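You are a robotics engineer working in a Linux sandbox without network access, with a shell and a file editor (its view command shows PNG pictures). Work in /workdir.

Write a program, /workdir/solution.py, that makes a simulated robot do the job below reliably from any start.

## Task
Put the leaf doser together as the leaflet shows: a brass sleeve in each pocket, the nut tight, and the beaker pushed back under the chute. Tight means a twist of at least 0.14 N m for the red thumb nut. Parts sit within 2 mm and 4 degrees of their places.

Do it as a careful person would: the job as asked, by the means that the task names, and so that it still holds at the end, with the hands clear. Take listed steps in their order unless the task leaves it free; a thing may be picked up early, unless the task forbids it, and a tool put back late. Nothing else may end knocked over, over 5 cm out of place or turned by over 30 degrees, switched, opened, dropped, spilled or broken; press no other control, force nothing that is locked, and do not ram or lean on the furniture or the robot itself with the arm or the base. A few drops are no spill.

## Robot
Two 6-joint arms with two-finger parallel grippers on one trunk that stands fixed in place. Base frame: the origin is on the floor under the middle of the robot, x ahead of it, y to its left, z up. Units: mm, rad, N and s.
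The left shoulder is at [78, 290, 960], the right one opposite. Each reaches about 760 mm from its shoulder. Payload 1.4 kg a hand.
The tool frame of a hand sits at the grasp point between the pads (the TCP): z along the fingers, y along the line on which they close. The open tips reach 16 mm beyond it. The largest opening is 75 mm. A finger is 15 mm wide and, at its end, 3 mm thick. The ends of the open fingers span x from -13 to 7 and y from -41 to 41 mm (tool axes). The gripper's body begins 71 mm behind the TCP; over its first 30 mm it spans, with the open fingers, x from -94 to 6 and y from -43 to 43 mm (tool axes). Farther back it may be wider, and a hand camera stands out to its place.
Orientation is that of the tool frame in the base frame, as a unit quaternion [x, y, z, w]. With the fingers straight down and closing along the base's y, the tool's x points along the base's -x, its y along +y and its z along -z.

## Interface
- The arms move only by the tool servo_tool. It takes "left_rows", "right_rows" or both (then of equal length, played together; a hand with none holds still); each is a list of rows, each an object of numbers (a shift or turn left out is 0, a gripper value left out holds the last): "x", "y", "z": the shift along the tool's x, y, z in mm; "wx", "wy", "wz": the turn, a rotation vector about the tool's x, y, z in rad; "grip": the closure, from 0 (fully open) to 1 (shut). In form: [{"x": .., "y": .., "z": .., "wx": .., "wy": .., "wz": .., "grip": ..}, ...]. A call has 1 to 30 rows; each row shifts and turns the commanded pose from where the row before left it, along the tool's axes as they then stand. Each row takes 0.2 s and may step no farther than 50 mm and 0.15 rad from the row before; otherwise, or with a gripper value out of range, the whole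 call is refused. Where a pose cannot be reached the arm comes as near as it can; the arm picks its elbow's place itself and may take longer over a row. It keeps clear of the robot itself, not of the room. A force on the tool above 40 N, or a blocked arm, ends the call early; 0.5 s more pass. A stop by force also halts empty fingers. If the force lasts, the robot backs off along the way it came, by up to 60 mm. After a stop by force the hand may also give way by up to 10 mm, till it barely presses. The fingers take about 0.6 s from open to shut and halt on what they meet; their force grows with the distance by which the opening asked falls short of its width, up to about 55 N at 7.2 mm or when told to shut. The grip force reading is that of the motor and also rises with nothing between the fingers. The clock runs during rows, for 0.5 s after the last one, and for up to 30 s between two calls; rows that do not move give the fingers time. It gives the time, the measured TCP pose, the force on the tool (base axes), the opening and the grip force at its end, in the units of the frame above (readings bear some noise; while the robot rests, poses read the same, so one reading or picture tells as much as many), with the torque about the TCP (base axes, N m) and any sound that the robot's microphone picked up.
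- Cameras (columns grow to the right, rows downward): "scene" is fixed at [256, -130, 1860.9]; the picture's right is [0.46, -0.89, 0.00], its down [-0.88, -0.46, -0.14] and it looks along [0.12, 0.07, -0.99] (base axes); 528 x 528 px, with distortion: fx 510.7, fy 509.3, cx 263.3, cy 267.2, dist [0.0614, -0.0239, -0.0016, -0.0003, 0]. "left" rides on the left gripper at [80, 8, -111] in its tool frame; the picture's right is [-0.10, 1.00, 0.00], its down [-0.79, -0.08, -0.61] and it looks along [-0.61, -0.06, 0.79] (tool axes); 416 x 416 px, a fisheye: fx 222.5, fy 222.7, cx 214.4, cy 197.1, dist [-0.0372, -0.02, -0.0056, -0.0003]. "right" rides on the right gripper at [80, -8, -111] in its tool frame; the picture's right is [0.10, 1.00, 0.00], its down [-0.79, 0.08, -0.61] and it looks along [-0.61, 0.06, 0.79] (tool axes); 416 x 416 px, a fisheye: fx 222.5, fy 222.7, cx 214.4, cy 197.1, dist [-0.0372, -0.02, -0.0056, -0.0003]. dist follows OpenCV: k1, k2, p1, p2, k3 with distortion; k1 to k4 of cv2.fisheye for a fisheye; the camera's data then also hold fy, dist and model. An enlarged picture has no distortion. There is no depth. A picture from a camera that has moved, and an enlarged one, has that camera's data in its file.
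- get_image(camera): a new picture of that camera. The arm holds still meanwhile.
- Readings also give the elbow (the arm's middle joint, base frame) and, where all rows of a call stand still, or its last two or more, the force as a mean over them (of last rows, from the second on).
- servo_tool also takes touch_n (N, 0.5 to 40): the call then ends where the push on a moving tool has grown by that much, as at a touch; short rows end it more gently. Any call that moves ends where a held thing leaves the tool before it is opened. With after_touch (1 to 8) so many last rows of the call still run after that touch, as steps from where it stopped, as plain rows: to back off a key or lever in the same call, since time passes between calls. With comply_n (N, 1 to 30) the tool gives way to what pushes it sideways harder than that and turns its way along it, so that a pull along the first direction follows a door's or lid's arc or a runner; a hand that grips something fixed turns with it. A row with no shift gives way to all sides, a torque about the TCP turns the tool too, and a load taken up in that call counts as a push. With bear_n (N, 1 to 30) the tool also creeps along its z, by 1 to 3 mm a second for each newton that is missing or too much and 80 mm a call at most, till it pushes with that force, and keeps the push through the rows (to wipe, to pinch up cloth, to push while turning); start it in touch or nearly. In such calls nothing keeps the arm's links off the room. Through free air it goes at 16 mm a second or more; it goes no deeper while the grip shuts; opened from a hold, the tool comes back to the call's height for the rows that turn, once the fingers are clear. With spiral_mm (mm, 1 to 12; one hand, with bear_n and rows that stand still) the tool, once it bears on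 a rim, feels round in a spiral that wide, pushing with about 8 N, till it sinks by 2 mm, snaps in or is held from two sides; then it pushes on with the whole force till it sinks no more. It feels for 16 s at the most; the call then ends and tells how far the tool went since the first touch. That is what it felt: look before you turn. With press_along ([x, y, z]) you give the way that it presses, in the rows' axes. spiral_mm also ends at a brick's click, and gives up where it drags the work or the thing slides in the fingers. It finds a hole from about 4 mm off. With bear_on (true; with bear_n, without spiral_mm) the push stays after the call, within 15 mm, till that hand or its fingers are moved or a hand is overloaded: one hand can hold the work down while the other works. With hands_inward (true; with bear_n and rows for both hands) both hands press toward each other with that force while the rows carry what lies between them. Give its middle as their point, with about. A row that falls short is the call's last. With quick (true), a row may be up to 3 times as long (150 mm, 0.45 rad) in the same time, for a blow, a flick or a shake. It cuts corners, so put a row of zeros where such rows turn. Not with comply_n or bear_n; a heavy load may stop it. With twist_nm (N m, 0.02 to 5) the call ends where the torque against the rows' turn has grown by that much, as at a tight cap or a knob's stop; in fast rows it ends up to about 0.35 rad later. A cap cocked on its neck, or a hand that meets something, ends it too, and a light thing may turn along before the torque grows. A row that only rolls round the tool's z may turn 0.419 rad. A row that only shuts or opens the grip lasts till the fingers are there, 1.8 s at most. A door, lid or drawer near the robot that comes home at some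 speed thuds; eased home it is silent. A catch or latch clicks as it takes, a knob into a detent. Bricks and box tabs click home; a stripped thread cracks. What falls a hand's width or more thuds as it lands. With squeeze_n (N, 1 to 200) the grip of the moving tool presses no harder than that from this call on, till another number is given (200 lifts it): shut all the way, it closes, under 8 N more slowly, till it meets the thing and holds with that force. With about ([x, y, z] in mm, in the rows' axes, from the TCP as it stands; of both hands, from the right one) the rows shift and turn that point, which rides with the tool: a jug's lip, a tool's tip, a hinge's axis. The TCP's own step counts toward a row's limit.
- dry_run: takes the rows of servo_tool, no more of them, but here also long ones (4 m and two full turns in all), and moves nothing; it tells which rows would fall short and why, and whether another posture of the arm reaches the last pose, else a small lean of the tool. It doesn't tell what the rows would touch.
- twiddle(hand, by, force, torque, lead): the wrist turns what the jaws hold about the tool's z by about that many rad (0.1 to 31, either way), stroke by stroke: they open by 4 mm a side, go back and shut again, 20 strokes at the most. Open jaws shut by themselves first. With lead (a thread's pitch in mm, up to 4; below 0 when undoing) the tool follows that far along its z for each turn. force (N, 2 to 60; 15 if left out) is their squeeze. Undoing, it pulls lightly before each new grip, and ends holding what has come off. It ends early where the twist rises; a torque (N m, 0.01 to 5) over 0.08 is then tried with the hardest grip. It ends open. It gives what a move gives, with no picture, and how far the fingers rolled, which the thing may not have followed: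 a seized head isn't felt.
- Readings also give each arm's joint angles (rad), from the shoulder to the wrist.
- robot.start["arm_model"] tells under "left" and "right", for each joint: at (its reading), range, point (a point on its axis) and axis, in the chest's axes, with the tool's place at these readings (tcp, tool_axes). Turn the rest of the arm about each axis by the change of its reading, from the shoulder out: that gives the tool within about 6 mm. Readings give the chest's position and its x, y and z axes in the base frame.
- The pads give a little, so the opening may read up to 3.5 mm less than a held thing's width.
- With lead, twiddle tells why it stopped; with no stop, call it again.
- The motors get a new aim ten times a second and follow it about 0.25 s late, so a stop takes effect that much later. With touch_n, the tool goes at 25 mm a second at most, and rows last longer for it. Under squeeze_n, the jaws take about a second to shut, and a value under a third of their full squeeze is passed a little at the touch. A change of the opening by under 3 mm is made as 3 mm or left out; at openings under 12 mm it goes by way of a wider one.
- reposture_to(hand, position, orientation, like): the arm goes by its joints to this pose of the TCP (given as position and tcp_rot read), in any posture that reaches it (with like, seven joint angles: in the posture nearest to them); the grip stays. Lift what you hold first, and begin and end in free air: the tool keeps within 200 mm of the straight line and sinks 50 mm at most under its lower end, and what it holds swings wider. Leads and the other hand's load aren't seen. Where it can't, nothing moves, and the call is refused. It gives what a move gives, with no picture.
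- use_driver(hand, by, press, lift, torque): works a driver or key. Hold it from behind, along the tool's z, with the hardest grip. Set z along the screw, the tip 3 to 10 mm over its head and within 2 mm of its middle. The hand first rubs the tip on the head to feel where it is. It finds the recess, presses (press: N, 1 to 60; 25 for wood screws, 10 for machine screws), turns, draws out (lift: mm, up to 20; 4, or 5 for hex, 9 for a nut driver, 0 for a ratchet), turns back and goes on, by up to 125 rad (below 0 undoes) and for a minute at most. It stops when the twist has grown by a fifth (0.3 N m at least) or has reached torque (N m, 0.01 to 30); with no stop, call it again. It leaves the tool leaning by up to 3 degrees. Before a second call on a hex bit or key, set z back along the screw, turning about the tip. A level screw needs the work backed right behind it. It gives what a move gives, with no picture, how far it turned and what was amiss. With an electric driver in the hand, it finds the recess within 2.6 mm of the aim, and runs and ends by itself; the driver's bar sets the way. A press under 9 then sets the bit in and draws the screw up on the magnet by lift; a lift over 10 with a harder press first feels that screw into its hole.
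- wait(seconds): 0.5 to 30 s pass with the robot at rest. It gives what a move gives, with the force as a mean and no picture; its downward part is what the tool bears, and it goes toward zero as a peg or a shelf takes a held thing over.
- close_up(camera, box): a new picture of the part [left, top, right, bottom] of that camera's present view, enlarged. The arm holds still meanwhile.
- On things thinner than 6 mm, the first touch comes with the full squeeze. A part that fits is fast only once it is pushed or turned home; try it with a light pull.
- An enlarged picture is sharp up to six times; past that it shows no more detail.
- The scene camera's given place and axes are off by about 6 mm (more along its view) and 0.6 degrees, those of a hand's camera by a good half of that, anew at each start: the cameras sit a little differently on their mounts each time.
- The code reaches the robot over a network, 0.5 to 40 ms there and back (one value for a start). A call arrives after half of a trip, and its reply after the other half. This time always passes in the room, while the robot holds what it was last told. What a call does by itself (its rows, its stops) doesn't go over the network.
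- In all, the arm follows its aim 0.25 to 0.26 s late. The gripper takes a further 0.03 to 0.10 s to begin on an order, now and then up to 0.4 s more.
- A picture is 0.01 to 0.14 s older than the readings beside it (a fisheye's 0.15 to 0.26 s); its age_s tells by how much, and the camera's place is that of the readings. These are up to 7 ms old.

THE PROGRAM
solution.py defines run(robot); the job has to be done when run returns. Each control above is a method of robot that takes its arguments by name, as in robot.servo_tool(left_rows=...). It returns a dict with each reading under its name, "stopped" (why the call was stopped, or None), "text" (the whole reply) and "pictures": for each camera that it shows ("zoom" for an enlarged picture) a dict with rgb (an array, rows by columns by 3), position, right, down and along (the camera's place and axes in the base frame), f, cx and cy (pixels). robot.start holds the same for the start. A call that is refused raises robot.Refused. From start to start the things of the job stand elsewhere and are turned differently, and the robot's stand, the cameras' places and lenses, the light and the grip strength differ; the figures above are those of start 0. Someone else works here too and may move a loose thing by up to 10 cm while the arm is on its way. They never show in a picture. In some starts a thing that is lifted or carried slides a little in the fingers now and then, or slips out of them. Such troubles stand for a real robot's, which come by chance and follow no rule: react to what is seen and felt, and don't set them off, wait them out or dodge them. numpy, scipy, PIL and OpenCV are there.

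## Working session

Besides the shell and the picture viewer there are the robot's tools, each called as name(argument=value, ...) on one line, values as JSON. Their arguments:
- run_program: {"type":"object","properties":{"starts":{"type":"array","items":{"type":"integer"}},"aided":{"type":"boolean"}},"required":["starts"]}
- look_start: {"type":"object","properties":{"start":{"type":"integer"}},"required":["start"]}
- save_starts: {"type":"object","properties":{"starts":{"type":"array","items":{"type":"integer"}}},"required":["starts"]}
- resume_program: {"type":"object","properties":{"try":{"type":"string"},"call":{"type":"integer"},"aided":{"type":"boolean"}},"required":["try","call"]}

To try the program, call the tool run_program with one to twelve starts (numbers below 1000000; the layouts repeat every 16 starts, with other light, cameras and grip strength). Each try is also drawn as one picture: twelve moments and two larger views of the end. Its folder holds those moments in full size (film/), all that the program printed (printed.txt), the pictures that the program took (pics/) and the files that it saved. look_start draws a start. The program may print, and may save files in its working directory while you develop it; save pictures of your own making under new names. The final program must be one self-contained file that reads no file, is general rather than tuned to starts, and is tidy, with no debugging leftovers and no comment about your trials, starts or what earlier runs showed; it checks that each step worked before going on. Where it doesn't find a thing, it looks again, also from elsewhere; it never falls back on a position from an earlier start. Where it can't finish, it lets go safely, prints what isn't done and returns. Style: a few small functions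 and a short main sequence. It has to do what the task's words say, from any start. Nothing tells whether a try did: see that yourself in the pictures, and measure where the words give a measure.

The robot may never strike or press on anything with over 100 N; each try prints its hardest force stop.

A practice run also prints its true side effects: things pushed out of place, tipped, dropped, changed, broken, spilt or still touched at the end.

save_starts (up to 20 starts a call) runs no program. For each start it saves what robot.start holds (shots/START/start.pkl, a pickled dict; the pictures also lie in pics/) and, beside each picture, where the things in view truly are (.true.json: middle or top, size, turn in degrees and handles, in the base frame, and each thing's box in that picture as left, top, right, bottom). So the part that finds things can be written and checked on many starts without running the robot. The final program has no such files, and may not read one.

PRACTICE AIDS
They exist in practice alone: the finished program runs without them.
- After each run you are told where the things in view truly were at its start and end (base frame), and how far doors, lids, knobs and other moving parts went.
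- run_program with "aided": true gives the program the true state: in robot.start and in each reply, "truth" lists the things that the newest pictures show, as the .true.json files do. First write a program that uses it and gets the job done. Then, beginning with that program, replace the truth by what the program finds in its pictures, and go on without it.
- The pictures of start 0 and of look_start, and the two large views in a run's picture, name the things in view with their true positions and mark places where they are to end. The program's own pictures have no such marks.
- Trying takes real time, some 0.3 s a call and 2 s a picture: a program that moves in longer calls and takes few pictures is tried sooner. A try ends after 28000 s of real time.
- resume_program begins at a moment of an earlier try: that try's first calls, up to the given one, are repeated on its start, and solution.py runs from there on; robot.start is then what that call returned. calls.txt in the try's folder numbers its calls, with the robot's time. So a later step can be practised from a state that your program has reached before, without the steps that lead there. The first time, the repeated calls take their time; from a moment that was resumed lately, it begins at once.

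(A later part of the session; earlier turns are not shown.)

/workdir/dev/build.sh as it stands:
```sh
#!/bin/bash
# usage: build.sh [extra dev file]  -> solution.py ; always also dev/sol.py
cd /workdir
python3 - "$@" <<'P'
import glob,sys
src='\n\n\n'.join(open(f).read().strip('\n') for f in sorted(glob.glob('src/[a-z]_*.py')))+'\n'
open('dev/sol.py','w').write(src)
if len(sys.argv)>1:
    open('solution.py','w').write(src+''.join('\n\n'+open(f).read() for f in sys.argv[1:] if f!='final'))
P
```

```bash
cd /workdir; cat src/d_world.py src/e_arm.py
```

```text
# ------------------------------------------------------------- the bench

# Hue (degrees), saturation and value of each part, once the board is balanced to BOARD_COLOUR.
BOARD_COLOUR = np.array([130, 96, 74])
COLOURS = {
    'lid': ((200, 245), (.25, 1), (.1, 9)), 'wheel': ((-60, 300), (0, .36), (.6, 9)),
    'cover': ((-60, 300), (0, .2), (.25, 1.5)), 'nut': ((-15, 11), (.45, 1), (.1, 9)),
    'beaker': ((33, 55), (.52, 1), (.2, 9)), 'hopper': ((-60, 300), (0, .42), (0, 9)),
    'chute': ((9, 26), (.55, 1), (.08, 9)), 'sleeve': ((23, 42), (.56, 1), (.08, 9)),
}
TOPS, GREY = ('table', 'board'), ('wheel', 'cover', 'hopper')
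ROOFS = {'wheel': 142, 'cover': 154.4}
FAIR = 0.36
COUNTS = dict.fromkeys(COLOURS, 1) | {'sleeve': len(POCKETS)}
# The two (r, z) corners on which a part lies when it has fallen over.
FLANKS = {'sleeve': ((14.9, 0), (14.9, 30)), 'chute': ((14.2, 8), (16, 34)), 'nut': ((15, 0), (15.2, 31)),
          'hopper': ((15, 3), (40, 75)), 'beaker': ((21.5, 0), (21.5, 42))}


def lying(kind):
    (r0, z0), (r1, z1) = FLANKS[kind]
    T = spin(Y, np.arctan2(z1 - z0, r1 - r0)) @ shift(-r0, 0, -z0)
    return shift(-carry(T, SHAPES[kind].middle)[0, X]) @ T


def end_for_end(kind):
    return shift(z=2 * SHAPES[kind].middle[Z]) @ spin(X, np.pi)


def rests(kind):
    """The ways in which a part may rest on a level top."""
    yaws = {'wheel': angles(30)[:6], 'cover': angles(36)}.get(kind, [0])
    found = list(spin(Z, yaws) @ shift(-SHAPES[kind].middle[X]))
    if kind in FLANKS:
        found += list(spin(Z, angles(24)[:12 if kind == 'sleeve' else 24]) @ lying(kind))
        found += [end_for_end(kind)] * (kind != 'sleeve')
    return found


class Thing:
    def __init__(self, kind, pose):
        self.kind, self.shape, self.pose = kind, SHAPES[kind], pose
        self.seat, self.mounted, self.seen = None, False, True

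    @property
    def middle(self):
        return carry(self.pose, self.shape.middle)[0]

    def doubt(self, across, up, lean, yaw):
        """A covariance in the thing's own axes, from sigmas in the room's axes about its middle."""
        R = self.pose[:3, :3].T
        A = np.block([[R, np.cross(np.eye(3), self.shape.middle) @ R], [0 * R, R]])
        return A @ spread(across, across, up, lean, lean, yaw) @ A.T

    @property
    def points(self):
        return carry(self.pose, self.shape.points)

    def distance(self, points):
        return self.shape.distance(carry(inv(self.pose), points))


class Sight:
    """An enlarged picture, where it was taken from, and what stands in front of the bench in it."""

    def __init__(self, view, camera, covers=(), slop=0):
        self.view, self.camera, self.covers = view, camera, list(covers)
        self.doubt = spread(*[slop] * 3, *[slop / 300] * 3)

    def covered_by(self, things, target):
        """The shapes, with their poses in the camera, that may hide some of the target."""
        def in_front(thing):
            a, b = thing.middle - self.camera[:3, 3], target.middle - self.camera[:3, 3]
            aside = norm(a - b * np.clip(a @ b / (b @ b), 0, 1))
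            return thing.kind not in (*TOPS, 'rings', 'wall') and aside < thing.shape.radius + target.shape.radius
        return self.covers + [(thing.shape, inv(self.camera) @ thing.pose) for thing in things
                              if thing is not target and thing.kind not in target.kind and in_front(thing)]

    def colours(self, board):
        points = carry(inv(self.camera) @ board.pose, [
            (x, y, 0) for x in range(-110, 110, 15) for y in range(-350, 350, 15) if abs(y) > 90])
        x, y = self.view.pixels(points[self.view.shows(points)]).astype(int).T
        gain = BOARD_COLOUR / np.median(self.view.rgb[y, x] + 1., 0) if len(x) > 20 else 1.2
        hsv = cv2.cvtColor(cv2.GaussianBlur(self.view.rgb * np.float32(gain / 255), (0, 0), 1), cv2.COLOR_RGB2HSV)
        hsv[..., 0] = (hsv[..., 0] + 60) % 360 - 60
        return hsv


class Bench:
    """The table with all that is known to be on it."""

    def __init__(self, pose):
        self.pose = pose
        self.stand, self.board, self.table = (Thing(kind, pose) for kind in ('stand', 'board', 'table'))
        self.fixtures = [self.stand, self.board, self.table, Thing('rings', pose), Thing('wall', pose)]
        self.parts = []

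    def things(self, but=None):
        return [thing for thing in self.fixtures + self.parts if thing is not but]

    def all(self, kind):
        return [part for part in self.parts if part.kind == kind]

    def loose(self, kind):
        return [part for part in self.all(kind) if not part.mounted]

    def missing(self):
        return [kind for kind in COUNTS if len(self.all(kind)) < COUNTS[kind]]

    def level(self, points):
        """The height of the top below each point."""
        x, y, z = carry(inv(self.pose), points).T
        roof = max([DECK_TOP] + [ROOFS.get(part.kind, 0) for part in self.parts if part.mounted])

        def over(xs, ys):
            return (x > xs[0]) & (x < xs[1]) & (y > ys[0]) & (y < ys[1])
        return BOARD_TOP + np.select([(np.hypot(x, y) < 62) & (z > roof - 12), over(BASE_X, BASE_Y), over(BOARD_X, BOARD_Y),
                                      over(TABLE_X, TABLE_Y)], [roof, BASE_TOP, 0, -BOARD], -BOARD - 0.5)

    def footing(self, part):
        """The heights of the tops on which a part may bear."""
        points = part.points
        feet = points[points[:, Z] < points[:, Z].min() + (10 if tilt(part.pose) < 1 else 3)][::4]
        return np.unique([self.level(feet + (x, y, 0)) for x in (-2, 2) for y in (-2, 2)])

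    def doubt(self, part, across):
        flat = len(self.footing(part)) == 1 and not 0.04 < tilt(part.pose) < 1
        return part.doubt(across, *((0.7, 0.005 if tilt(part.pose) < 1 else 0.05) if flat else (5, 0.15)), 0.12)

    def spots(self, spacing, on_doser=False):
        points = [(x, y, 0) for x in np.arange(TABLE_X[0] + 20, 330, spacing)
                  for y in np.arange(TABLE_Y[0] + 60, TABLE_Y[1] - 30, spacing)]
        points = carry(self.pose, points + on_doser * list(product((-25, 25), (-25, 25), [200])))
        return np.c_[points[:, :2], self.level(points)]

    def candidates(self, sight, kind, mask, spots):
        """Rough poses at which edges and colour speak for the part, the best first."""
        view, camera, shape, found = sight.view, sight.camera, SHAPES[kind], []
        for spot in spots:
            ray = carry(inv(camera), spot + (0, 0, shape.middle[Z]))
            scale, (x, y) = view.f / ray[0, Z], view.pixels(ray)[0].astype(int)
            wide = int(scale * (50 + shape.radius / 2))
            if not view.shows(ray)[0] or mask[max(y - wide, 0):y + wide, max(x - wide, 0):x + wide].sum() < 0.3 * (
                    scale * shape.radius) ** 2:
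                continue
            for T in shift(*spot) @ rests(kind):
                score, ray = slide(view, shape, inv(camera) @ T, 45 * scale, 3, (), mask)
                ray, middle = camera[:3, :3] @ ray, carry(T, shape.middle)[0]
                lift = self.level(camera[:3, 3] + ray * (middle[Z] - camera[Z, 3]) / ray[Z])[0] - spot[Z]
                found.append((score, shift(*(camera[:3, 3] + ray * (middle[Z] + lift - camera[Z, 3]) / ray[Z]
                                             - middle)) @ T))
        return sorted(found, key=lambda pair: -pair[0])

    def fits_in(self, part):
        """Whether the part is on the table and clear of all else that is known."""
        points = carry(part.pose, part.shape.skin[::5])
        return self.table.distance(np.r_[part.middle[:2], BOARD_TOP - 25])[0] < 8 and all(
            np.mean(other.distance(points) < 1) < 0.25 and norm(other.middle - part.middle) > 20
            for other in self.things(part) if other.kind not in TOPS)

    def settle(self, part, eye):
        """Moves a part along the line of sight until it bears on the top."""
        ray, points = (part.middle - eye) / norm(part.middle - eye), part.points[::3]

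        def misfit(t):
            return abs((points[:, Z] + t * ray[Z] - self.level(points + t * ray)).min()) + 0.05 * abs(t)
        part.pose = shift(*ray * min(np.arange(-25, 25), key=misfit)) @ part.pose

    def judge(self, sight, part, mask):
        """Fits a rough pose to the picture and scores it; a fallen part needs the better evidence."""
        covers = sight.covered_by(self.things(), part)
        for _ in range(2):
            C = fit([sight.view], part.shape, inv(sight.camera) @ part.pose, self.doubt(part, 2) + sight.doubt, covers)[0]
            part.pose = sight.camera @ C
            tops = self.footing(part)
            if len(tops) == 1:
                part.pose = shift(z=tops[0] - part.points[:, Z].min()) @ part.pose
                break
            self.settle(part, sight.camera[:3, 3])
        x, y = skin_pixels(sight.view, part.shape, C, covers).astype(int).T
        colour = min(1, (3 if part.kind == 'hopper' else 2) * mask[y, x].sum() / (len(x) + 3))
        return agreement(sight.view, part.shape, C, covers) * colour * (0.75 if tilt(part.pose) > 2.2 else 1)

    def in_plain_view(self, sight, part):
        C, covers = inv(sight.camera) @ part.pose, sight.covered_by(self.things(), part)
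        return sight.view.shows(carry(C, part.shape.points)).all() and (
            len(skin_pixels(sight.view, part.shape, C, covers)) > 0.7 * len(skin_pixels(sight.view, part.shape, C)))

    def search(self, sight, kind, mask, hints):
        """The parts of a kind that the picture shows and that are not known yet, the surest first."""
        for thing in self.parts + self.fixtures[5:]:
            corners = carry(inv(sight.camera) @ thing.pose, thing.shape.points)
            corners = corners[corners[:, Z] > 15]
            if len(corners) and (kind in GREY or not thing.mounted or thing.kind in (kind, 'chute')):
                cv2.fillConvexPoly(mask, cv2.convexHull(sight.view.pixels(corners).astype(np.int32)), 0)
        judged = [(self.judge(sight, part, mask), part) for part in hints]
        most = len(hints) + 4 + 5 * (COUNTS[kind] - len(self.all(kind)))
        spots = self.spots(70 if sight.camera[Z, 3] > 1300 else 45, kind not in GREY)
        for rough, T in self.candidates(sight, kind, mask, spots):
            part = Thing(kind, T)
            near = [other for _, other in judged[len(hints):] if norm(other.middle - part.middle) < 15]
            if rough > 0.1 and len(judged) < most and len(near) < 4 and self.fits_in(part):
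                if all(norm(other.pose[:3, Z] - T[:3, Z]) > 0.3 or kind in ('wheel', 'cover') for other in near):
                    judged.append((self.judge(sight, part, mask), part))
        return [part for score, part in sorted(judged, key=lambda pair: -pair[0]) if score > FAIR]

    def update(self, sight, target=None):
        """Checks the loose parts against a picture and adds the missing ones that it shows; the target is sought anew."""
        hsv, added = sight.colours(self.board), []
        for kind in COUNTS:
            mask = cv2.inRange(hsv, *np.array(COLOURS[kind], np.float32).T.copy()) / np.float32(255)
            doubted = [part for part in self.loose(kind) if part is target or (
                self.in_plain_view(sight, part) and self.judge(sight, Thing(kind, part.pose), mask) < FAIR)]
            self.parts = [part for part in self.parts if part not in doubted]
            if len(self.all(kind)) < COUNTS[kind]:
                found = self.search(sight, kind, mask, [Thing(kind, part.pose) for part in doubted])
                for part in found + [part for part in doubted if part is not target]:
                    if len(self.all(kind)) < COUNTS[kind] and self.fits_in(part):
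                        self.parts.append(part)
                        added += [part] * (part in found)
        return added


def locate(sight, shape, poses):
    """Of these poses, each shifted level by up to 150 mm, the one that the picture shows best."""
    scale = sight.view.f / norm(poses[:, :3, 3].mean(0) - sight.camera[:3, 3])

    def tried(T):
        C = inv(sight.camera) @ T
        score, ray = slide(sight.view, shape, C, 150 * scale, max(2, round(4.5 * scale)))
        ray, middle = sight.camera[:3, :3] @ ray, carry(T, shape.middle)[0]
        return score, shift(*(sight.camera[:3, 3] + ray * (middle[Z] - sight.camera[Z, 3]) / ray[Z] - middle)) @ T
    return max(map(tried, poses), key=lambda pair: pair[0])[1]
# ---------------------------------------------------------------- the arms

READY, PARKED, DUCKED = np.array([(0.2, -0.3, 1.7, 1.2, 0, 0), (1.8, -0.5, 2, 1.4, 0, 0), (2.4, 1, 0.9, 0.1, 0, 0)])
LEAST_GAP, FULL_GAP, BACK_OFF, UP = 40, 75, 42, np.array([0, 0, 1.])
FOREARM, BODY = [(x, 0, CRANK) for x in (120, 180, FORE)], make_body()
# How far the joints trail their aims when they turn down and up, and how much more for each N m of weight.
LAGS, LAG_GROWTH = np.array([[-4, -4, -11, -14, -9, -7], [4, 2, 8, 11, 7, 8]]) / 1000, np.array([0, .0018, 0, 0, 0, 0])
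# The readings' errors: offset, give under weight and scale of each joint, then the shifts of shoulder and tool.
ERROR_DOUBT = spread(.015, .035, .05, .035, .03, .03, 0, .002, .005, .01, .01, .006, *[.01] * 6, 12, 12, 3, 2, 2, 3)
ERROR_DRIFT = np.array([.002, .003, .004, .005, .005, .005])
AIM_RESET = 'the commanded pose is now the measured one'
GRASP_DOUBT, SLIDE_DOUBT = spread(2.5, .7, 2.5, .03, .08, .03), spread(6, .7, 6, .03, .12, .03)


class Arm:
    """One arm: its moves, and what it has learned of its own errors."""

    def __init__(self, robot, name, both):
        self.robot, self.name, self.side, self.both = robot, name, SIDES[name], both
        self.lens, self.hand = robot.start['pictures'][name], make_hand(SIDES[name])
        self.radii = np.r_[self.hand[:, 3], [48] * len(FOREARM)]
        self.note(robot.start)
        self.aim = links(self.side, self.q)[-1]
        self.mount = inv(self.aim) @ camera_pose(self.lens)
        self.errors, self.doubt, self.sag = np.zeros(len(ERROR_DOUBT)), ERROR_DOUBT.copy(), np.zeros(6)
        self.held, self.grasp = None, None

    def mirrored(self, posture):
        return posture * (self.side, 1, 1, 1, 1, 1)

    def note(self, reply):
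        """Takes in the readings; a stop by force sets the aims of both arms to where they are."""
        q = np.array(reply[self.name + '_joint angles'])[[0, 1, 3, 4, 5, 6]] - (0, 0, 0, 0, TURN / 4, 0)
        self.q, self.gap = q * (-self.side, 1, 1, 1, self.side, -self.side), reply[self.name + '_finger_gap']
        self.stopped, self.reply = reply.get('stopped'), reply
        if AIM_RESET in (self.stopped or ''):
            self.aim = links(self.side, self.q)[-1]

    def aim_at(self, T):
        """Gives the arm a known aim close by, if it will take it."""
        with suppress(self.robot.Refused):
            self.note(self.robot.reposture_to(
                hand=self.name, position=T[:3, 3].tolist(), like=self.reply[self.name + '_joint angles'],
                orientation=Rotation.from_matrix(T[:3, :3]).as_quat().tolist()))
            if not self.stopped:
                self.aim = T
                self.note(self.robot.wait(seconds=1))
            return True

    def misreading(self, q, errors):
        return errors[..., :6] + errors[..., 6:12] * weight_torques(self.side, q) + errors[..., 12:18] * (
            q - (0, 0.5, 1.5, 0.6, 0, 0))

    def tool_at(self, q, errors=None):
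        """Where the tool truly is at these joint readings."""
        e = self.errors if errors is None else errors
        return shift(*e.T[18:21]) @ links(self.side, q + self.misreading(q, e))[-1] @ shift(*e.T[21:])

    def joints_for(self, T):
        """The joint readings at which the tool is truly at T."""
        q = solve(self.side, shift(*-self.errors[18:21]) @ T @ shift(*-self.errors[21:]))
        return q - self.misreading(q - self.errors[:6], self.errors)

    @property
    def tool(self):
        return self.tool_at(self.q)

    @property
    def camera(self):
        return self.tool @ self.mount

    @property
    def parked(self):
        return self.q[0] * self.side > PARKED[0] - 0.1

    def clearances(self, q, gap, things, load=np.zeros((0, 3))):
        """For each posture, how far each sphere of hand, forearm and load is from the things and the robot's body."""
        frames = links(self.side, q)
        hand = self.hand[:, :3] + np.multiply.outer(gap, np.outer(self.hand[:, 4], (0, 1, 0)))
        as_read, points = (np.concatenate([carry(tool, hand), carry(frames[2], FOREARM), carry(tool, load)], 1)
                           for tool in (frames[-1], self.tool_at(q)))
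        nearest = BODY.distance(as_read)
        for thing in things:
            near = ((points - thing.middle) ** 2).sum(2) < (thing.shape.radius + 90) ** 2
            nearest[near] = np.minimum(nearest[near], thing.distance(points[near]))
        nearest[:, :len(self.radii)] -= self.radii
        return nearest

    def drive(self, aims, gap=None, **options):
        """Plays one row for each set of joint aims; the rows are rounded as the robot rounds them, to keep track of its aim."""
        rows = []
        for T in links(self.side, aims)[-1]:
            six = between(self.aim, T)
            six = np.r_[six[:3].round(1), np.radians(np.degrees(six[3:]).round(2))]
            self.aim = self.aim @ step(six)
            rows.append(dict(zip(('x', 'y', 'z', 'wx', 'wy', 'wz'), six.tolist())))
        if gap is not None:
            rows[0]['grip'] = round(1 - min(gap / FULL_GAP, 1), 3)
        before, reply = self.q, self.robot.servo_tool(**{self.name + '_rows': rows}, **options)
        for arm in self.both:
            arm.note(reply)
        self.doubt[:6, :6] += np.diag(ERROR_DRIFT ** 2 * (abs(self.q - before) + 0.1))
        if self.stopped or 'out of reach' in reply['text'] and not self.aim_at(self.aim):
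            if AIM_RESET not in (self.stopped or ''):
                any(self.aim_at(shift(x, 0, z) @ links(self.side, self.q)[-1]) for x, z in product((0, 12, -12), (8, 25)))
            raise Trouble(reply['stopped'] or 'the arm fell short')

    def follow(self, aims, gap=None, **options):
        """Drives through the aims in steps that a row allows, and comes to rest."""
        aims = np.vstack([solve(self.side, self.aim), aims])
        if not np.isfinite(aims).all():
            raise Trouble('out of reach')
        rows = []
        for a, b in zip(aims, aims[1:]):
            moves = 8 * np.diff(links(self.side, np.linspace(a, b, 9))[-1], axis=0)
            count = max(norm(moves[:, :3, 3], axis=1).max() / 36, norm(moves[:, :3, :3], axis=(1, 2)).max() / 0.18)
            rows += list(np.linspace(a, b, 2 + int(count))[1:])
        rows = np.array(rows + rows[-1:] * 2)
        for first in range(0, len(rows), 30):
            self.drive(rows[first:first + 30], gap, **options)

    def set_gap(self, gap, **options):
        self.follow([solve(self.side, self.aim)], gap, **options)

    def glide(self, path, **options):
        """Leads the joints along a path, each aim as far ahead as its joint trails; gives what is left to go."""
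        lead, aims = solve(self.side, self.aim) - self.q, []
        for last, q, more in zip([self.q, *path], path, LAG_GROWTH * abs(weight_torques(self.side, path))):
            lead = np.clip(lead + 8 * (q - last), self.sag + LAGS[0] - more, self.sag + LAGS[1] + more)
            aims.append(q + lead)
        self.follow(aims, **options)
        return path[-1] - self.q

    def line(self, start, offset):
        """Postures along a straight line, as far as the arm reaches."""
        q = self.joints_for(shift(*np.outer(offset, np.linspace(0, 1, 5 + int(norm(offset) / 12)))) @ start)
        if slack(q[0]) < -0.02:
            raise Trouble('out of reach')
        return q[np.logical_and.accumulate(slack(q) > min(0, slack(q[0]) - 1e-6))]

    def shift_by(self, offset, **options):
        return self.glide(self.line(self.tool, offset), **options)

    def approach(self, goal, back, free=True):
        """Comes to a tool pose from goal + back after a run-up for every joint, so that their lag is known."""
        q = self.line(goal, back)[::-1]
        if len(q) < 4:
            raise Trouble('out of reach')
        ways = np.where(q[-1] - q[3] > -0.006, 1, -1)
        q[:3] -= np.outer((1, 2 / 3, 1 / 3), ways * (0.016 - (q[3] - q[0]) * ways).clip(0))
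        left = self.glide(np.vstack([self.line(self.tool, (goal[:3, 3] + back - self.tool[:3, 3]) * 0.7), q[0], q]))
        if free and norm((self.tool - goal)[:3, 3]) > 10 and norm(self.reply[self.name + '_contact_force']) > 15:
            raise Trouble('something is in the way of the hand')
        self.sag = np.clip(self.sag + free * 0.55 * left.clip(-0.03, 0.03), -0.06, 0.06)

    def grip(self, part, grasp, **options):
        self.set_gap(0, **options)
        self.held, self.grasp, self.sag = part, grasp, np.zeros(6)

    def lift(self):
        """Raises what has been gripped, and learns how far its weight bends the arm."""
        self.sag[1:4] = 0.7 * self.shift_by(BACK_OFF * UP)[1:4]

    def let_go(self):
        self.held, self.sag = None, np.zeros(6)
        self.set_gap(max(self.gap + 16, LEAST_GAP))

    def travel(self, end, things, gap=None):
        """Goes to a posture by the shortest of several arcs that keeps clear of the things."""
        if not np.isfinite(end).all():
            raise Trouble('out of reach')
        for other in self.both:
            if other is not self and end[0] * self.side < PARKED[0] - 0.1:
                other.park(things)
        load = np.zeros((0, 3)) if self.held is None else carry(self.grasp, self.held.shape.points[::15])
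        things = [thing for thing in things if thing is not self.held]

        def cost(corners):
            q = np.vstack([np.linspace(a, b, 2 + int(abs(b - a).max() / 0.04)) for a, b in zip(corners, corners[1:])])
            room = self.clearances(q, max(self.gap, gap or 0), things, load).min(1)
            tight = min(8, room[0], room[-1]) - room.min()
            if tight > 1 and room.min() < 0:
                return np.inf
            return abs(np.diff(q, axis=0)).max(1) @ (1 + ((40 - room[1:]).clip(0) / 12) ** 2) + 5 * tight
        shares = np.array(list(product((0, 0.12, 0.3, 0.55, 1), repeat=2)))[..., None]
        for scatter in (0, 0.1, 0.2, 0.2, 0.3, 0.3, 0.4, 0.4):
            arcs = np.tile([self.q, self.q, end, end], (len(shares), 1, 1))
            arcs[:, 1:3, 1:4] += shares * (READY[1:4] - arcs[:, 1:3, 1:4])
            arcs[:, 1:3] = np.clip(RANDOM.normal(arcs[:, 1:3], scatter), LIMITS[0] + 0.02, LIMITS[1] - 0.02)
            costs = [cost(arc) for arc in arcs]
            if min(costs) < np.inf:
                return self.follow(arcs[np.argmin(costs), 1:], gap)
        raise Trouble('no free way')

    def park(self, things):
        """Draws the hand in, out of the way of the other arm."""
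        if not self.parked:
            self.travel(self.mirrored(PARKED), things)

    def look(self, points, margin=10):
        """An enlarged picture that holds the points, and a margin in mm round them."""
        points = carry(inv(self.camera), points)
        u, size = raw_pixels(self.lens, points), np.array(self.lens['rgb'].shape[1::-1])
        side = np.clip(np.ptp(u, axis=0).max() + 2 * margin * self.lens['f'] / np.median(norm(points, axis=1)), 70, 300)
        corner = np.clip((u.min(0) + u.max(0) - side) / 2, 0, size - side)
        box = np.r_[corner, corner + side].astype(int).tolist()
        return View(self.robot.close_up(camera=self.name, box=box)['pictures']['zoom'])

    def sight(self, view, slop=3):
        return Sight(view, self.camera, [(make_fingers(self.gap), inv(self.mount))], slop)

    def find_fingers(self):
        """Learns from the open fingers where the camera sits on the hand."""
        fingers, doubt = make_fingers(self.gap), spread(2.5, 2.5, 2.5, .006, .006, .006)
        self.mount = inv(fit([self.look(self.tool[:3, 3], 48)], fingers, inv(self.mount), doubt)[0])

    def measure(self, views, thing, doubt, things, least=0.3):
        """Fits a thing to pictures just taken, and shares the surprise between the thing and the arm's errors."""
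        prior, covers = inv(self.camera) @ thing.pose, self.sight(views[0]).covered_by(things, thing)
        nudged = self.tool_at(self.q, self.errors + 1e-4 * np.eye(len(self.errors))) @ self.mount
        A = np.array([between(prior, inv(T) @ thing.pose) for T in nudged]).T * 1e4
        S = A @ self.doubt @ A.T + doubt
        C, H, _ = fit(views, thing.shape, prior, S, covers)
        if agreement(views[0], thing.shape, C, covers) < least:
            return False
        gain = self.doubt @ A.T @ inv(S)
        self.errors = self.errors + gain @ between(prior, C)
        self.doubt = self.doubt - gain @ (S - inv(inv(S) + H)) @ gain.T
        if thing.kind in COUNTS:
            thing.pose = self.camera @ C
        return True

    def measure_grasp(self, views, things):
        """Finds how the held part lies between the fingers."""
        part, pivot = self.held, self.grasp[:3, :3].T
        part.pose = self.tool @ self.grasp
        prior, covers = inv(self.mount) @ self.grasp, self.sight(views[0]).covered_by(things, part)
        A = np.block([[pivot, np.cross(np.eye(3), carry(inv(self.grasp), PAD)[0]) @ pivot], [0 * pivot, pivot]])
        shown, unhidden = (len(outline(views[0], part.shape, prior, some)[1]) for some in (covers, covers[:1]))
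        if self.gap > 1.5 and shown < 0.5 * unhidden:
            return
        fits = []
        for turn, doubt in [(0, GRASP_DOUBT)] + [(turn, SLIDE_DOUBT) for turn in (0, .3, -.3, .6, -.6)]:
            prior = inv(self.mount) @ shift(*PAD) @ spin(Y, turn) @ shift(*-PAD) @ self.grasp
            C = fit(views, part.shape, prior, A @ doubt @ A.T, covers)[0]
            fits.append((agreement(views[0], part.shape, C, covers) - 0.04 * bool(fits) - 0.04 * abs(turn), C))
            if fits[0][0] > 0.42:
                break
        score, C = max(fits, key=lambda pair: pair[0])
        if score < 0.25 or self.gap < 1.5:
            raise Trouble(f'the {part.kind} is not in the fingers')
        self.grasp, part.pose = self.mount @ C, self.camera @ C
```

```bash
cd /workdir; cat src/a_geometry.py src/c_vision.py; cat dev/x_job.py; ls runs | tail -5
```

```text
"""Puts the leaf doser together.

Things are found by fitting their outlines to pictures, grasps are planned
against a model of the bench, and the hand cameras guide every fit.
Lengths are in mm, angles in rad, poses are 4 x 4 matrices in the base frame.
"""
from contextlib import contextmanager, suppress
from functools import cached_property
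from itertools import product

import cv2
import numpy as np
from numpy.linalg import inv, norm
from scipy.spatial import ConvexHull
from scipy.spatial.transform import Rotation

X, Y, Z = 0, 1, 2
TURN = 2 * np.pi


class Trouble(Exception):
    """A step did not work, but may at another try."""


class Hopeless(Exception):
    """Another try would not help."""


# ---------------------------------------------------------------- geometry

def shift(x=0, y=0, z=0):
    T = np.tile(np.eye(4), np.broadcast(x, y, z).shape + (1, 1))
    T[..., X, 3], T[..., Y, 3], T[..., Z, 3] = x, y, z
    return T


def spin(axis, angle):
    i, j = (axis + 1) % 3, (axis + 2) % 3
    T = np.tile(np.eye(4), np.shape(angle) + (1, 1))
    T[..., i, i] = T[..., j, j] = np.cos(angle)
    T[..., i, j], T[..., j, i] = -np.sin(angle), np.sin(angle)
    return T


def step(six):
    """The pose made of a shift and a rotation vector."""
    T = shift(*six[:3])
    T[:3, :3] = Rotation.from_rotvec(six[3:]).as_matrix()
    return T


def between(A, B):
    """The step from pose A to pose B, in the axes of A."""
    T = inv(A) @ B
    return np.r_[T[:3, 3], Rotation.from_matrix(T[:3, :3]).as_rotvec()]


def carry(T, points):
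    return np.atleast_2d(points) @ np.swapaxes(T[..., :3, :3], -1, -2) + T[..., None, :3, 3]


def angles(count):
    return np.arange(count) * TURN / count


def tilt(T):
    return np.arccos(np.clip(T[Z, Z], -1, 1))


def swing(a, b):
    """The smallest rotation that turns direction a into direction b."""
    axis = np.cross(a, b)
    return step(np.r_[0, 0, 0, axis * np.arctan2(norm(axis), np.dot(a, b)) / (norm(axis) + 1e-12)])


def spread(*sigmas):
    return np.diag(np.square(sigmas, dtype=float))


# -------------------------------------------------------------- kinematics

SIDES = {'left': 1, 'right': -1}
LIMITS = np.array([[-2.58, -1.535, 0.4, -1.535, -1.535, -2.059], [2.58, 2.059, 3.054, 1.535, 1.535, 2.059]])
AXES = (Z, Y, Y, Y, Z, X)
UPPER, FORE, CRANK, WRIST = 264., 245., 60., 74.1
TOOL = spin(Y, TURN / 4) @ shift(44, 0, 166.3)


def links(side, q):
    """The frames of the six joints and of the tool."""
    offsets = (shift(60, 300 * side, 960), shift(20), shift(z=UPPER) @ spin(Y, -TURN / 4),
               shift(FORE, 0, CRANK), shift(WRIST), np.eye(4))
    frames = [np.eye(4)]
    for offset, axis, angle in zip(offsets, AXES, np.moveaxis(q, -1, 0)):
        frames.append(frames[-1] @ offset @ spin(axis, angle))
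    return frames[1:] + [frames[-1] @ TOOL]


def solve(side, T):
    """The joint angles for tool poses; NaN where the arm is too short."""
    W = shift(-60, -300 * side, -960) @ T @ inv(TOOL)
    q0 = np.arctan2(W[..., Y, 3], W[..., X, 3])
    W = spin(Z, -q0) @ W
    bend = np.arctan2(-W[..., Z, X], W[..., X, X])
    out, up = W[..., X, 3] - 20 - WRIST * np.cos(bend), W[..., Z, 3] + WRIST * np.sin(bend)
    fore = np.hypot(FORE, CRANK)
    cosine = (out ** 2 + up ** 2 - UPPER ** 2 - fore ** 2) / (2 * UPPER * fore)
    elbow = np.arccos(np.where(abs(cosine) < 1, cosine, np.nan))
    q1 = np.arctan2(out, up) - np.arctan2(fore * np.sin(elbow), UPPER + fore * cosine)
    q2 = elbow + np.arctan2(CRANK, FORE)
    return np.stack([q0, q1, q2, bend - q1 - q2 + TURN / 4, np.arcsin(np.clip(W[..., Y, X], -1, 1)),
                     np.arctan2(-W[..., Y, Z], W[..., Y, Y])], -1)


def slack(q):
    """How far the joints are from their limits; the elbow's way to a straight arm counts little."""
    return np.nan_to_num(np.minimum((q - LIMITS[0]) / (1, 1, 3, 1, 1, 1), LIMITS[1] - q), nan=-1).min(-1)


def weight_torques(side, q):
    """About what the arm's own weight puts on each joint, in N m."""
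    frames = links(side, q)
    at = [frame[..., :3, 3] for frame in frames]
    masses = ((1, 1.3, (at[1] + at[2]) / 2), (2, 1.0, (at[2] + at[3]) / 2), (3, 0.45, (at[3] + at[4]) / 2),
              (5, 1.0, (at[4] + at[6]) / 2))
    return np.stack([sum(mass * (np.cross(centre - at[j], (0, 0, -9.81e-3)) * frames[j][..., :3, axis]).sum(-1)
                         for link, mass, centre in masses if link >= j) for j, axis in enumerate(AXES)], -1)
# ------------------------------------------------------------------ vision

RANDOM = np.random.default_rng(0)
TONES = np.sqrt(np.arange(256, dtype=np.float32) / 255 + 0.02)
GREY_AND_HUES = np.array([(1 / 3, 1 / 3, 1 / 3), (1.5, -1.5, 0), (0.6, 0.6, -1.2)])


def camera_pose(picture):
    T = shift(*picture['position'])
    T[:3, :3] = Rotation.from_matrix(np.c_[picture['right'], picture['down'], picture['along']]).as_matrix()
    return T


def raw_pixels(lens, points):
    """Where points in a camera's frame lie in its plain, distorted picture."""
    K = np.array([[lens['f'], 0, lens['cx']], [0, lens['fy'], lens['cy']], [0, 0, 1.]])
    model = cv2.fisheye if lens['model'] == 'fisheye' else cv2
    points = np.c_[points[:, :2], points[:, Z].clip(1)]
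    return model.projectPoints(points[None], np.zeros(3), np.zeros(3), K, np.array(lens['dist'], float))[0].reshape(-1, 2)


class View:
    """An enlarged picture and its gradients."""

    def __init__(self, picture):
        self.rgb, self.f = np.asarray(picture['rgb'], np.uint8), picture['f']
        self.centre, self.size = np.array([picture['cx'], picture['cy']]), np.array(self.rgb.shape[1::-1])
        channels = cv2.transform(cv2.GaussianBlur(cv2.LUT(self.rgb, TONES), (0, 0), 1), GREY_AND_HUES)
        self.gx, self.gy = (cv2.Sobel(channels, cv2.CV_32F, dx, 1 - dx, scale=1 / 8) for dx in (1, 0))
        self.maps = {}

    def pixels(self, points):
        return self.f * points[:, :2] / points[:, 2:].clip(1) + self.centre

    def shows(self, points):
        u = self.pixels(points)
        return (points[:, Z] > 15) & (u > 3).all(1) & (u < self.size - 4).all(1)

    def edge_maps(self, cell):
        """Coarse maps of edge strength, one for each of twelve directions."""
        if cell not in self.maps:
            xx, xy, yy = (np.einsum('ijk,ijk->ij', a, b) for a, b in ((self.gx,) * 2, (self.gx, self.gy), (self.gy,) * 2))
            maps = []
            for c, s in zip(np.cos(angles(24)[:12]).tolist(), np.sin(angles(24)[:12]).tolist()):
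                across = abs(c * c * xx + 2 * c * s * xy + s * s * yy)
                strength = (np.sqrt(across) - 2 * np.sqrt(abs(xx + yy - across)) - 0.002).clip(0)
                strength = cv2.dilate(strength / (strength + 0.008), np.ones((cell | 1, cell | 1), np.uint8))
                maps.append(cv2.GaussianBlur(strength, (0, 0), 0.6 * cell)[::cell, ::cell].copy())
            self.maps[cell] = np.array(maps) - 0.7 * cv2.GaussianBlur(np.mean(maps, 0), (0, 0), 3)
        return self.maps[cell]

    def peaks(self, u, normals, span):
        """Offsets and strengths of the four best edges along each normal."""
        offsets = np.arange(-span, span + .1, 0.5)
        at = (u[:, None] + normals[:, None] * offsets[:, None]).astype(np.float32)
        gx, gy = (cv2.remap(g, at, None, cv2.INTER_LINEAR) for g in (self.gx, self.gy))
        nx, ny = normals.T[..., None, None]
        across, along = norm(gx * nx + gy * ny, axis=2), norm(gx * ny - gy * nx, axis=2)
        a, b, c = across[:, :-2], across[:, 1:-1], across[:, 2:]
        strength = (b - 1.5 * along[:, 1:-1] - 0.002).clip(0) * ((b > a) & (b >= c))
        exact = offsets[1:-1] + np.clip(0.25 * (a - c) / np.minimum(a - 2 * b + c, -1e-9), -1, 1)
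        best = np.argsort(-strength, 1)[:, :4]
        exact, strength = np.take_along_axis(exact, best, 1), np.take_along_axis(strength, best, 1)
        return exact, strength / (strength + 0.01)


def mosaic(whole, tiles):
    """One picture, as sharp as the tiles, of the part of the whole picture that they cover."""
    f = np.median([tile['f'] for tile in tiles])
    boxes = np.array([(np.array([(0, 0), tile['rgb'].shape[1::-1]]) - (tile['cx'], tile['cy'])) * f / tile['f']
                      for tile in tiles])
    centre, size = -boxes.min((0, 1)), tuple(np.ptp(boxes, axis=(0, 1)).astype(int))

    def warp(picture, image):
        k = f / picture['f']
        corner = centre - k * np.array([picture['cx'], picture['cy']])
        return cv2.warpAffine(np.asarray(image, np.uint8), np.c_[k * np.eye(2), corner], size)
    rgb = warp(whole, whole['rgb'])
    for tile in tiles:
        covered = warp(tile, np.full(tile['rgb'].shape[:2], 255)) == 255
        part = warp(tile, tile['rgb'])[covered]
        rgb[covered] = (part * np.median((rgb[covered][::9] + 1.) / (part[::9] + 1.)) + 0.5).clip(0, 255)
    return dict(rgb=rgb, f=f, cx=centre[X], cy=centre[Y])


def outline(view, shape, C, covers=(), most=400):
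    """The edge samples that show of a shape at pose C in the camera: points, pixels, normals."""
    points, tangents = shape.edges(inv(C)[:3, 3])
    k = np.flatnonzero(view.shows(carry(C, points)))
    k = k[::len(k) // (2 * most) + 1]
    for other, T in [(shape, C), *covers]:
        k = k[~other.hides(carry(inv(T) @ C, points[k]), inv(T)[:3, 3])]
    u = view.pixels(carry(C, points[k]))
    along = view.pixels(carry(C, points[k] + 0.1 * tangents[k])) - u
    length = norm(along, axis=1) + 1e-9
    even = np.flatnonzero(np.diff(np.floor(np.cumsum(np.minimum(1, length * 12 * C[Z, 3] / view.f))), prepend=0))
    even = even[np.unique(u[even] // 2.5 @ (1, 4096), return_index=True)[1]]
    return points[k][even], u[even], (along[:, ::-1] * (-1, 1) / length[:, None])[even]


def agreement(view, shape, C, covers):
    """The share of the outline that the picture bears out, with weight on its weakest direction."""
    _, u, normals = outline(view, shape, C, covers)
    if len(u) < 10:
        return 0
    offsets, strengths = view.peaks(u, normals, 3)
    support = (strengths * np.exp(-0.5 * (offsets / 1.2) ** 2)).max(1)
    ways = (normals @ [np.cos(angles(16)[:8]), np.sin(angles(16)[:8])]) ** 4
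    return (support.sum() / (len(u) + 10) + (support @ ways / (ways.sum(0) + 4)).min()) / 2


def skin_pixels(view, shape, C, covers=(), most=60):
    points = carry(C, shape.skin[::len(shape.skin) // (2 * most) + 1])
    points = points[view.shows(points)]
    for other, T in [(shape, C), *covers]:
        points = points[~other.hides(carry(inv(T), points), inv(T)[:3, 3])]
    return view.pixels(points)


def gather(maps, u, cell, half):
    """The sum of each map at its pixel, for all shifts of up to half cells."""
    total = np.zeros((2 * half + 1, 2 * half + 1), np.float32)
    for grid, (x, y) in zip(maps, (np.round(u / cell).astype(int) - half).tolist()):
        window = grid[max(y, 0):y + 2 * half + 1, max(x, 0):x + 2 * half + 1]
        total[max(-y, 0):, max(-x, 0):][:len(window), :window.shape[1]] += window
    return total


def slide(view, shape, C, reach, cell, covers=(), colour=None):
    """Shifts the outline by up to reach pixels: the best score, and the ray to the shape's middle there."""
    _, u, normals = outline(view, shape, C, covers, 160)
    half, maps = int(reach / cell) + 1, view.edge_maps(cell)
    ways = np.round(np.arctan2(normals[:, Y], normals[:, X]) / np.pi * 12).astype(int) % 12
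    scores = gather([maps[way] for way in ways], u, cell, half) / (len(u) + 10)
    if colour is not None:
        u = skin_pixels(view, shape, C, covers, 30)
        scores *= np.minimum(1, 2 * gather([colour[::cell, ::cell]] * len(u), u, cell, half) / (len(u) + 1))
    ray = carry(C, shape.middle)[0]
    offset = np.array(np.unravel_index(scores.argmax(), scores.shape)[::-1]) - half
    return scores.max(), ray + np.r_[offset * cell * ray[Z] / view.f, 0]


def refine(views, shape, C, prior, info, covers, stages=((12, 30), (6, 12), (4, 1))):
    """Draws a pose onto the edges near it: the pose, what the pictures tell of it, and its score."""
    for span, starts in stages:
        rows = []
        for view in views:
            points, u, normals = outline(view, shape, C, covers)
            if len(u) > 5:
                depth = carry(C, points)[:, 2:]
                pull = np.c_[normals * view.f, ((view.centre - u) * normals).sum(1)] / depth @ C[:3, :3]
                rows.append((np.c_[pull, np.cross(points, pull)], *view.peaks(u, normals, span)))
        if not rows:
            return C, 0 * info, 0
        J, offsets, strengths = (np.vstack(column) for column in zip(*rows))
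        error, squares = between(prior, C), (J[:, :, None] * J[:, None]).reshape(-1, 36)
        x = RANDOM.normal(size=(starts, 6)) @ np.linalg.cholesky(inv(J.T @ J / len(J) * (7 / span) ** 2 + info)).T
        x[0] = 0
        for sigma in np.r_[np.geomspace(span / 4, 0.9, 7), [0.9] * 3]:
            support = strengths * np.exp(-0.5 * ((offsets - (x @ J.T)[..., None]) / sigma) ** 2)
            weights = 1 / (support.sum(2) + 0.3) / (8 * sigma ** 2)
            H = (weights * support.sum(2) @ squares).reshape(-1, 6, 6)
            x = np.linalg.solve(H + info, (weights * (support * offsets).sum(2) @ J - info @ error)[..., None])[..., 0]
        scores = support.max(2).sum(1) / (len(J) + 10)
        best = np.argmax(scores - 0.004 * ((x + error) @ info * (x + error)).sum(1))
        C = C @ step(x[best])
    return C, H[best], scores[best]


def fit(views, shape, prior, doubt, covers=()):
    """The pose in the camera that suits the pictures and a prior with the covariance doubt."""
    info, root = inv(doubt), np.linalg.cholesky(doubt)
    guesses = [prior @ step(root @ x) for x in RANDOM.normal(size=(14, 6))]
    reach = 4 * np.std([views[0].pixels(carry(C, shape.middle))[0] for C in guesses], axis=0).max()
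    starts = [prior]
    if reach > 12:
        slid = [(*slide(views[0], shape, C, min(reach, 200), 3 if reach < 70 else 5, covers), C)
                for C in [prior] + guesses]
        starts += [swing(carry(C, shape.middle)[0], ray) @ C for _, ray, C in sorted(slid, key=lambda s: -s[0])[:3]]
    fits = [refine(views, shape, C, prior, info, covers) for C in starts]
    return max(fits, key=lambda one: one[2] - 0.004 * between(prior, one[0]) @ info @ between(prior, one[0]))
def run(robot):
    robot=Spy(robot); cfg=eval(open('/workdir/dev/cfg.txt').read())
    try:
        if robot.start.get('time_s',1)>0:
            DEV['n']=robot.n=cfg['call']; folder='/workdir/runs/'+cfg['run']
            robot.start=pickle.load(open(folder+'/start.pkl','rb')); cell,done=thaw(folder+'/state%d.pkl'%cfg['call'],robot)
            for arm in cell.arms: arm.hand=make_hand(arm.side)
        else: cell,done=Cell(robot),0
        pickle.dump(robot.start,open('start.pkl','wb'))
        for name,action in steps(cell)[done:cfg['until']]:
            freeze((cell,done),'state%d.pkl'%robot.n); say('=====',name,done,'%.0f'%time.process_time()); done+=1
            persist(cell,action)
        freeze((cell,done),'state%d.pkl'%robot.n)
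        for arm in cell.arms: free_hand(cell,arm); arm.park(cell.bench.things())
        print('DONE')
    finally:
        pickle.dump(robot.log,open('log.pkl','wb'))
035_start117
035_start119
035_start121
035_start122
035_start123
```

```bash
cd /workdir; cp -r src dev/src_036; dev/build.sh final; python3 -c "import solution"; wc solution.py
```

```text
 1645 10615 82779 solution.py
```

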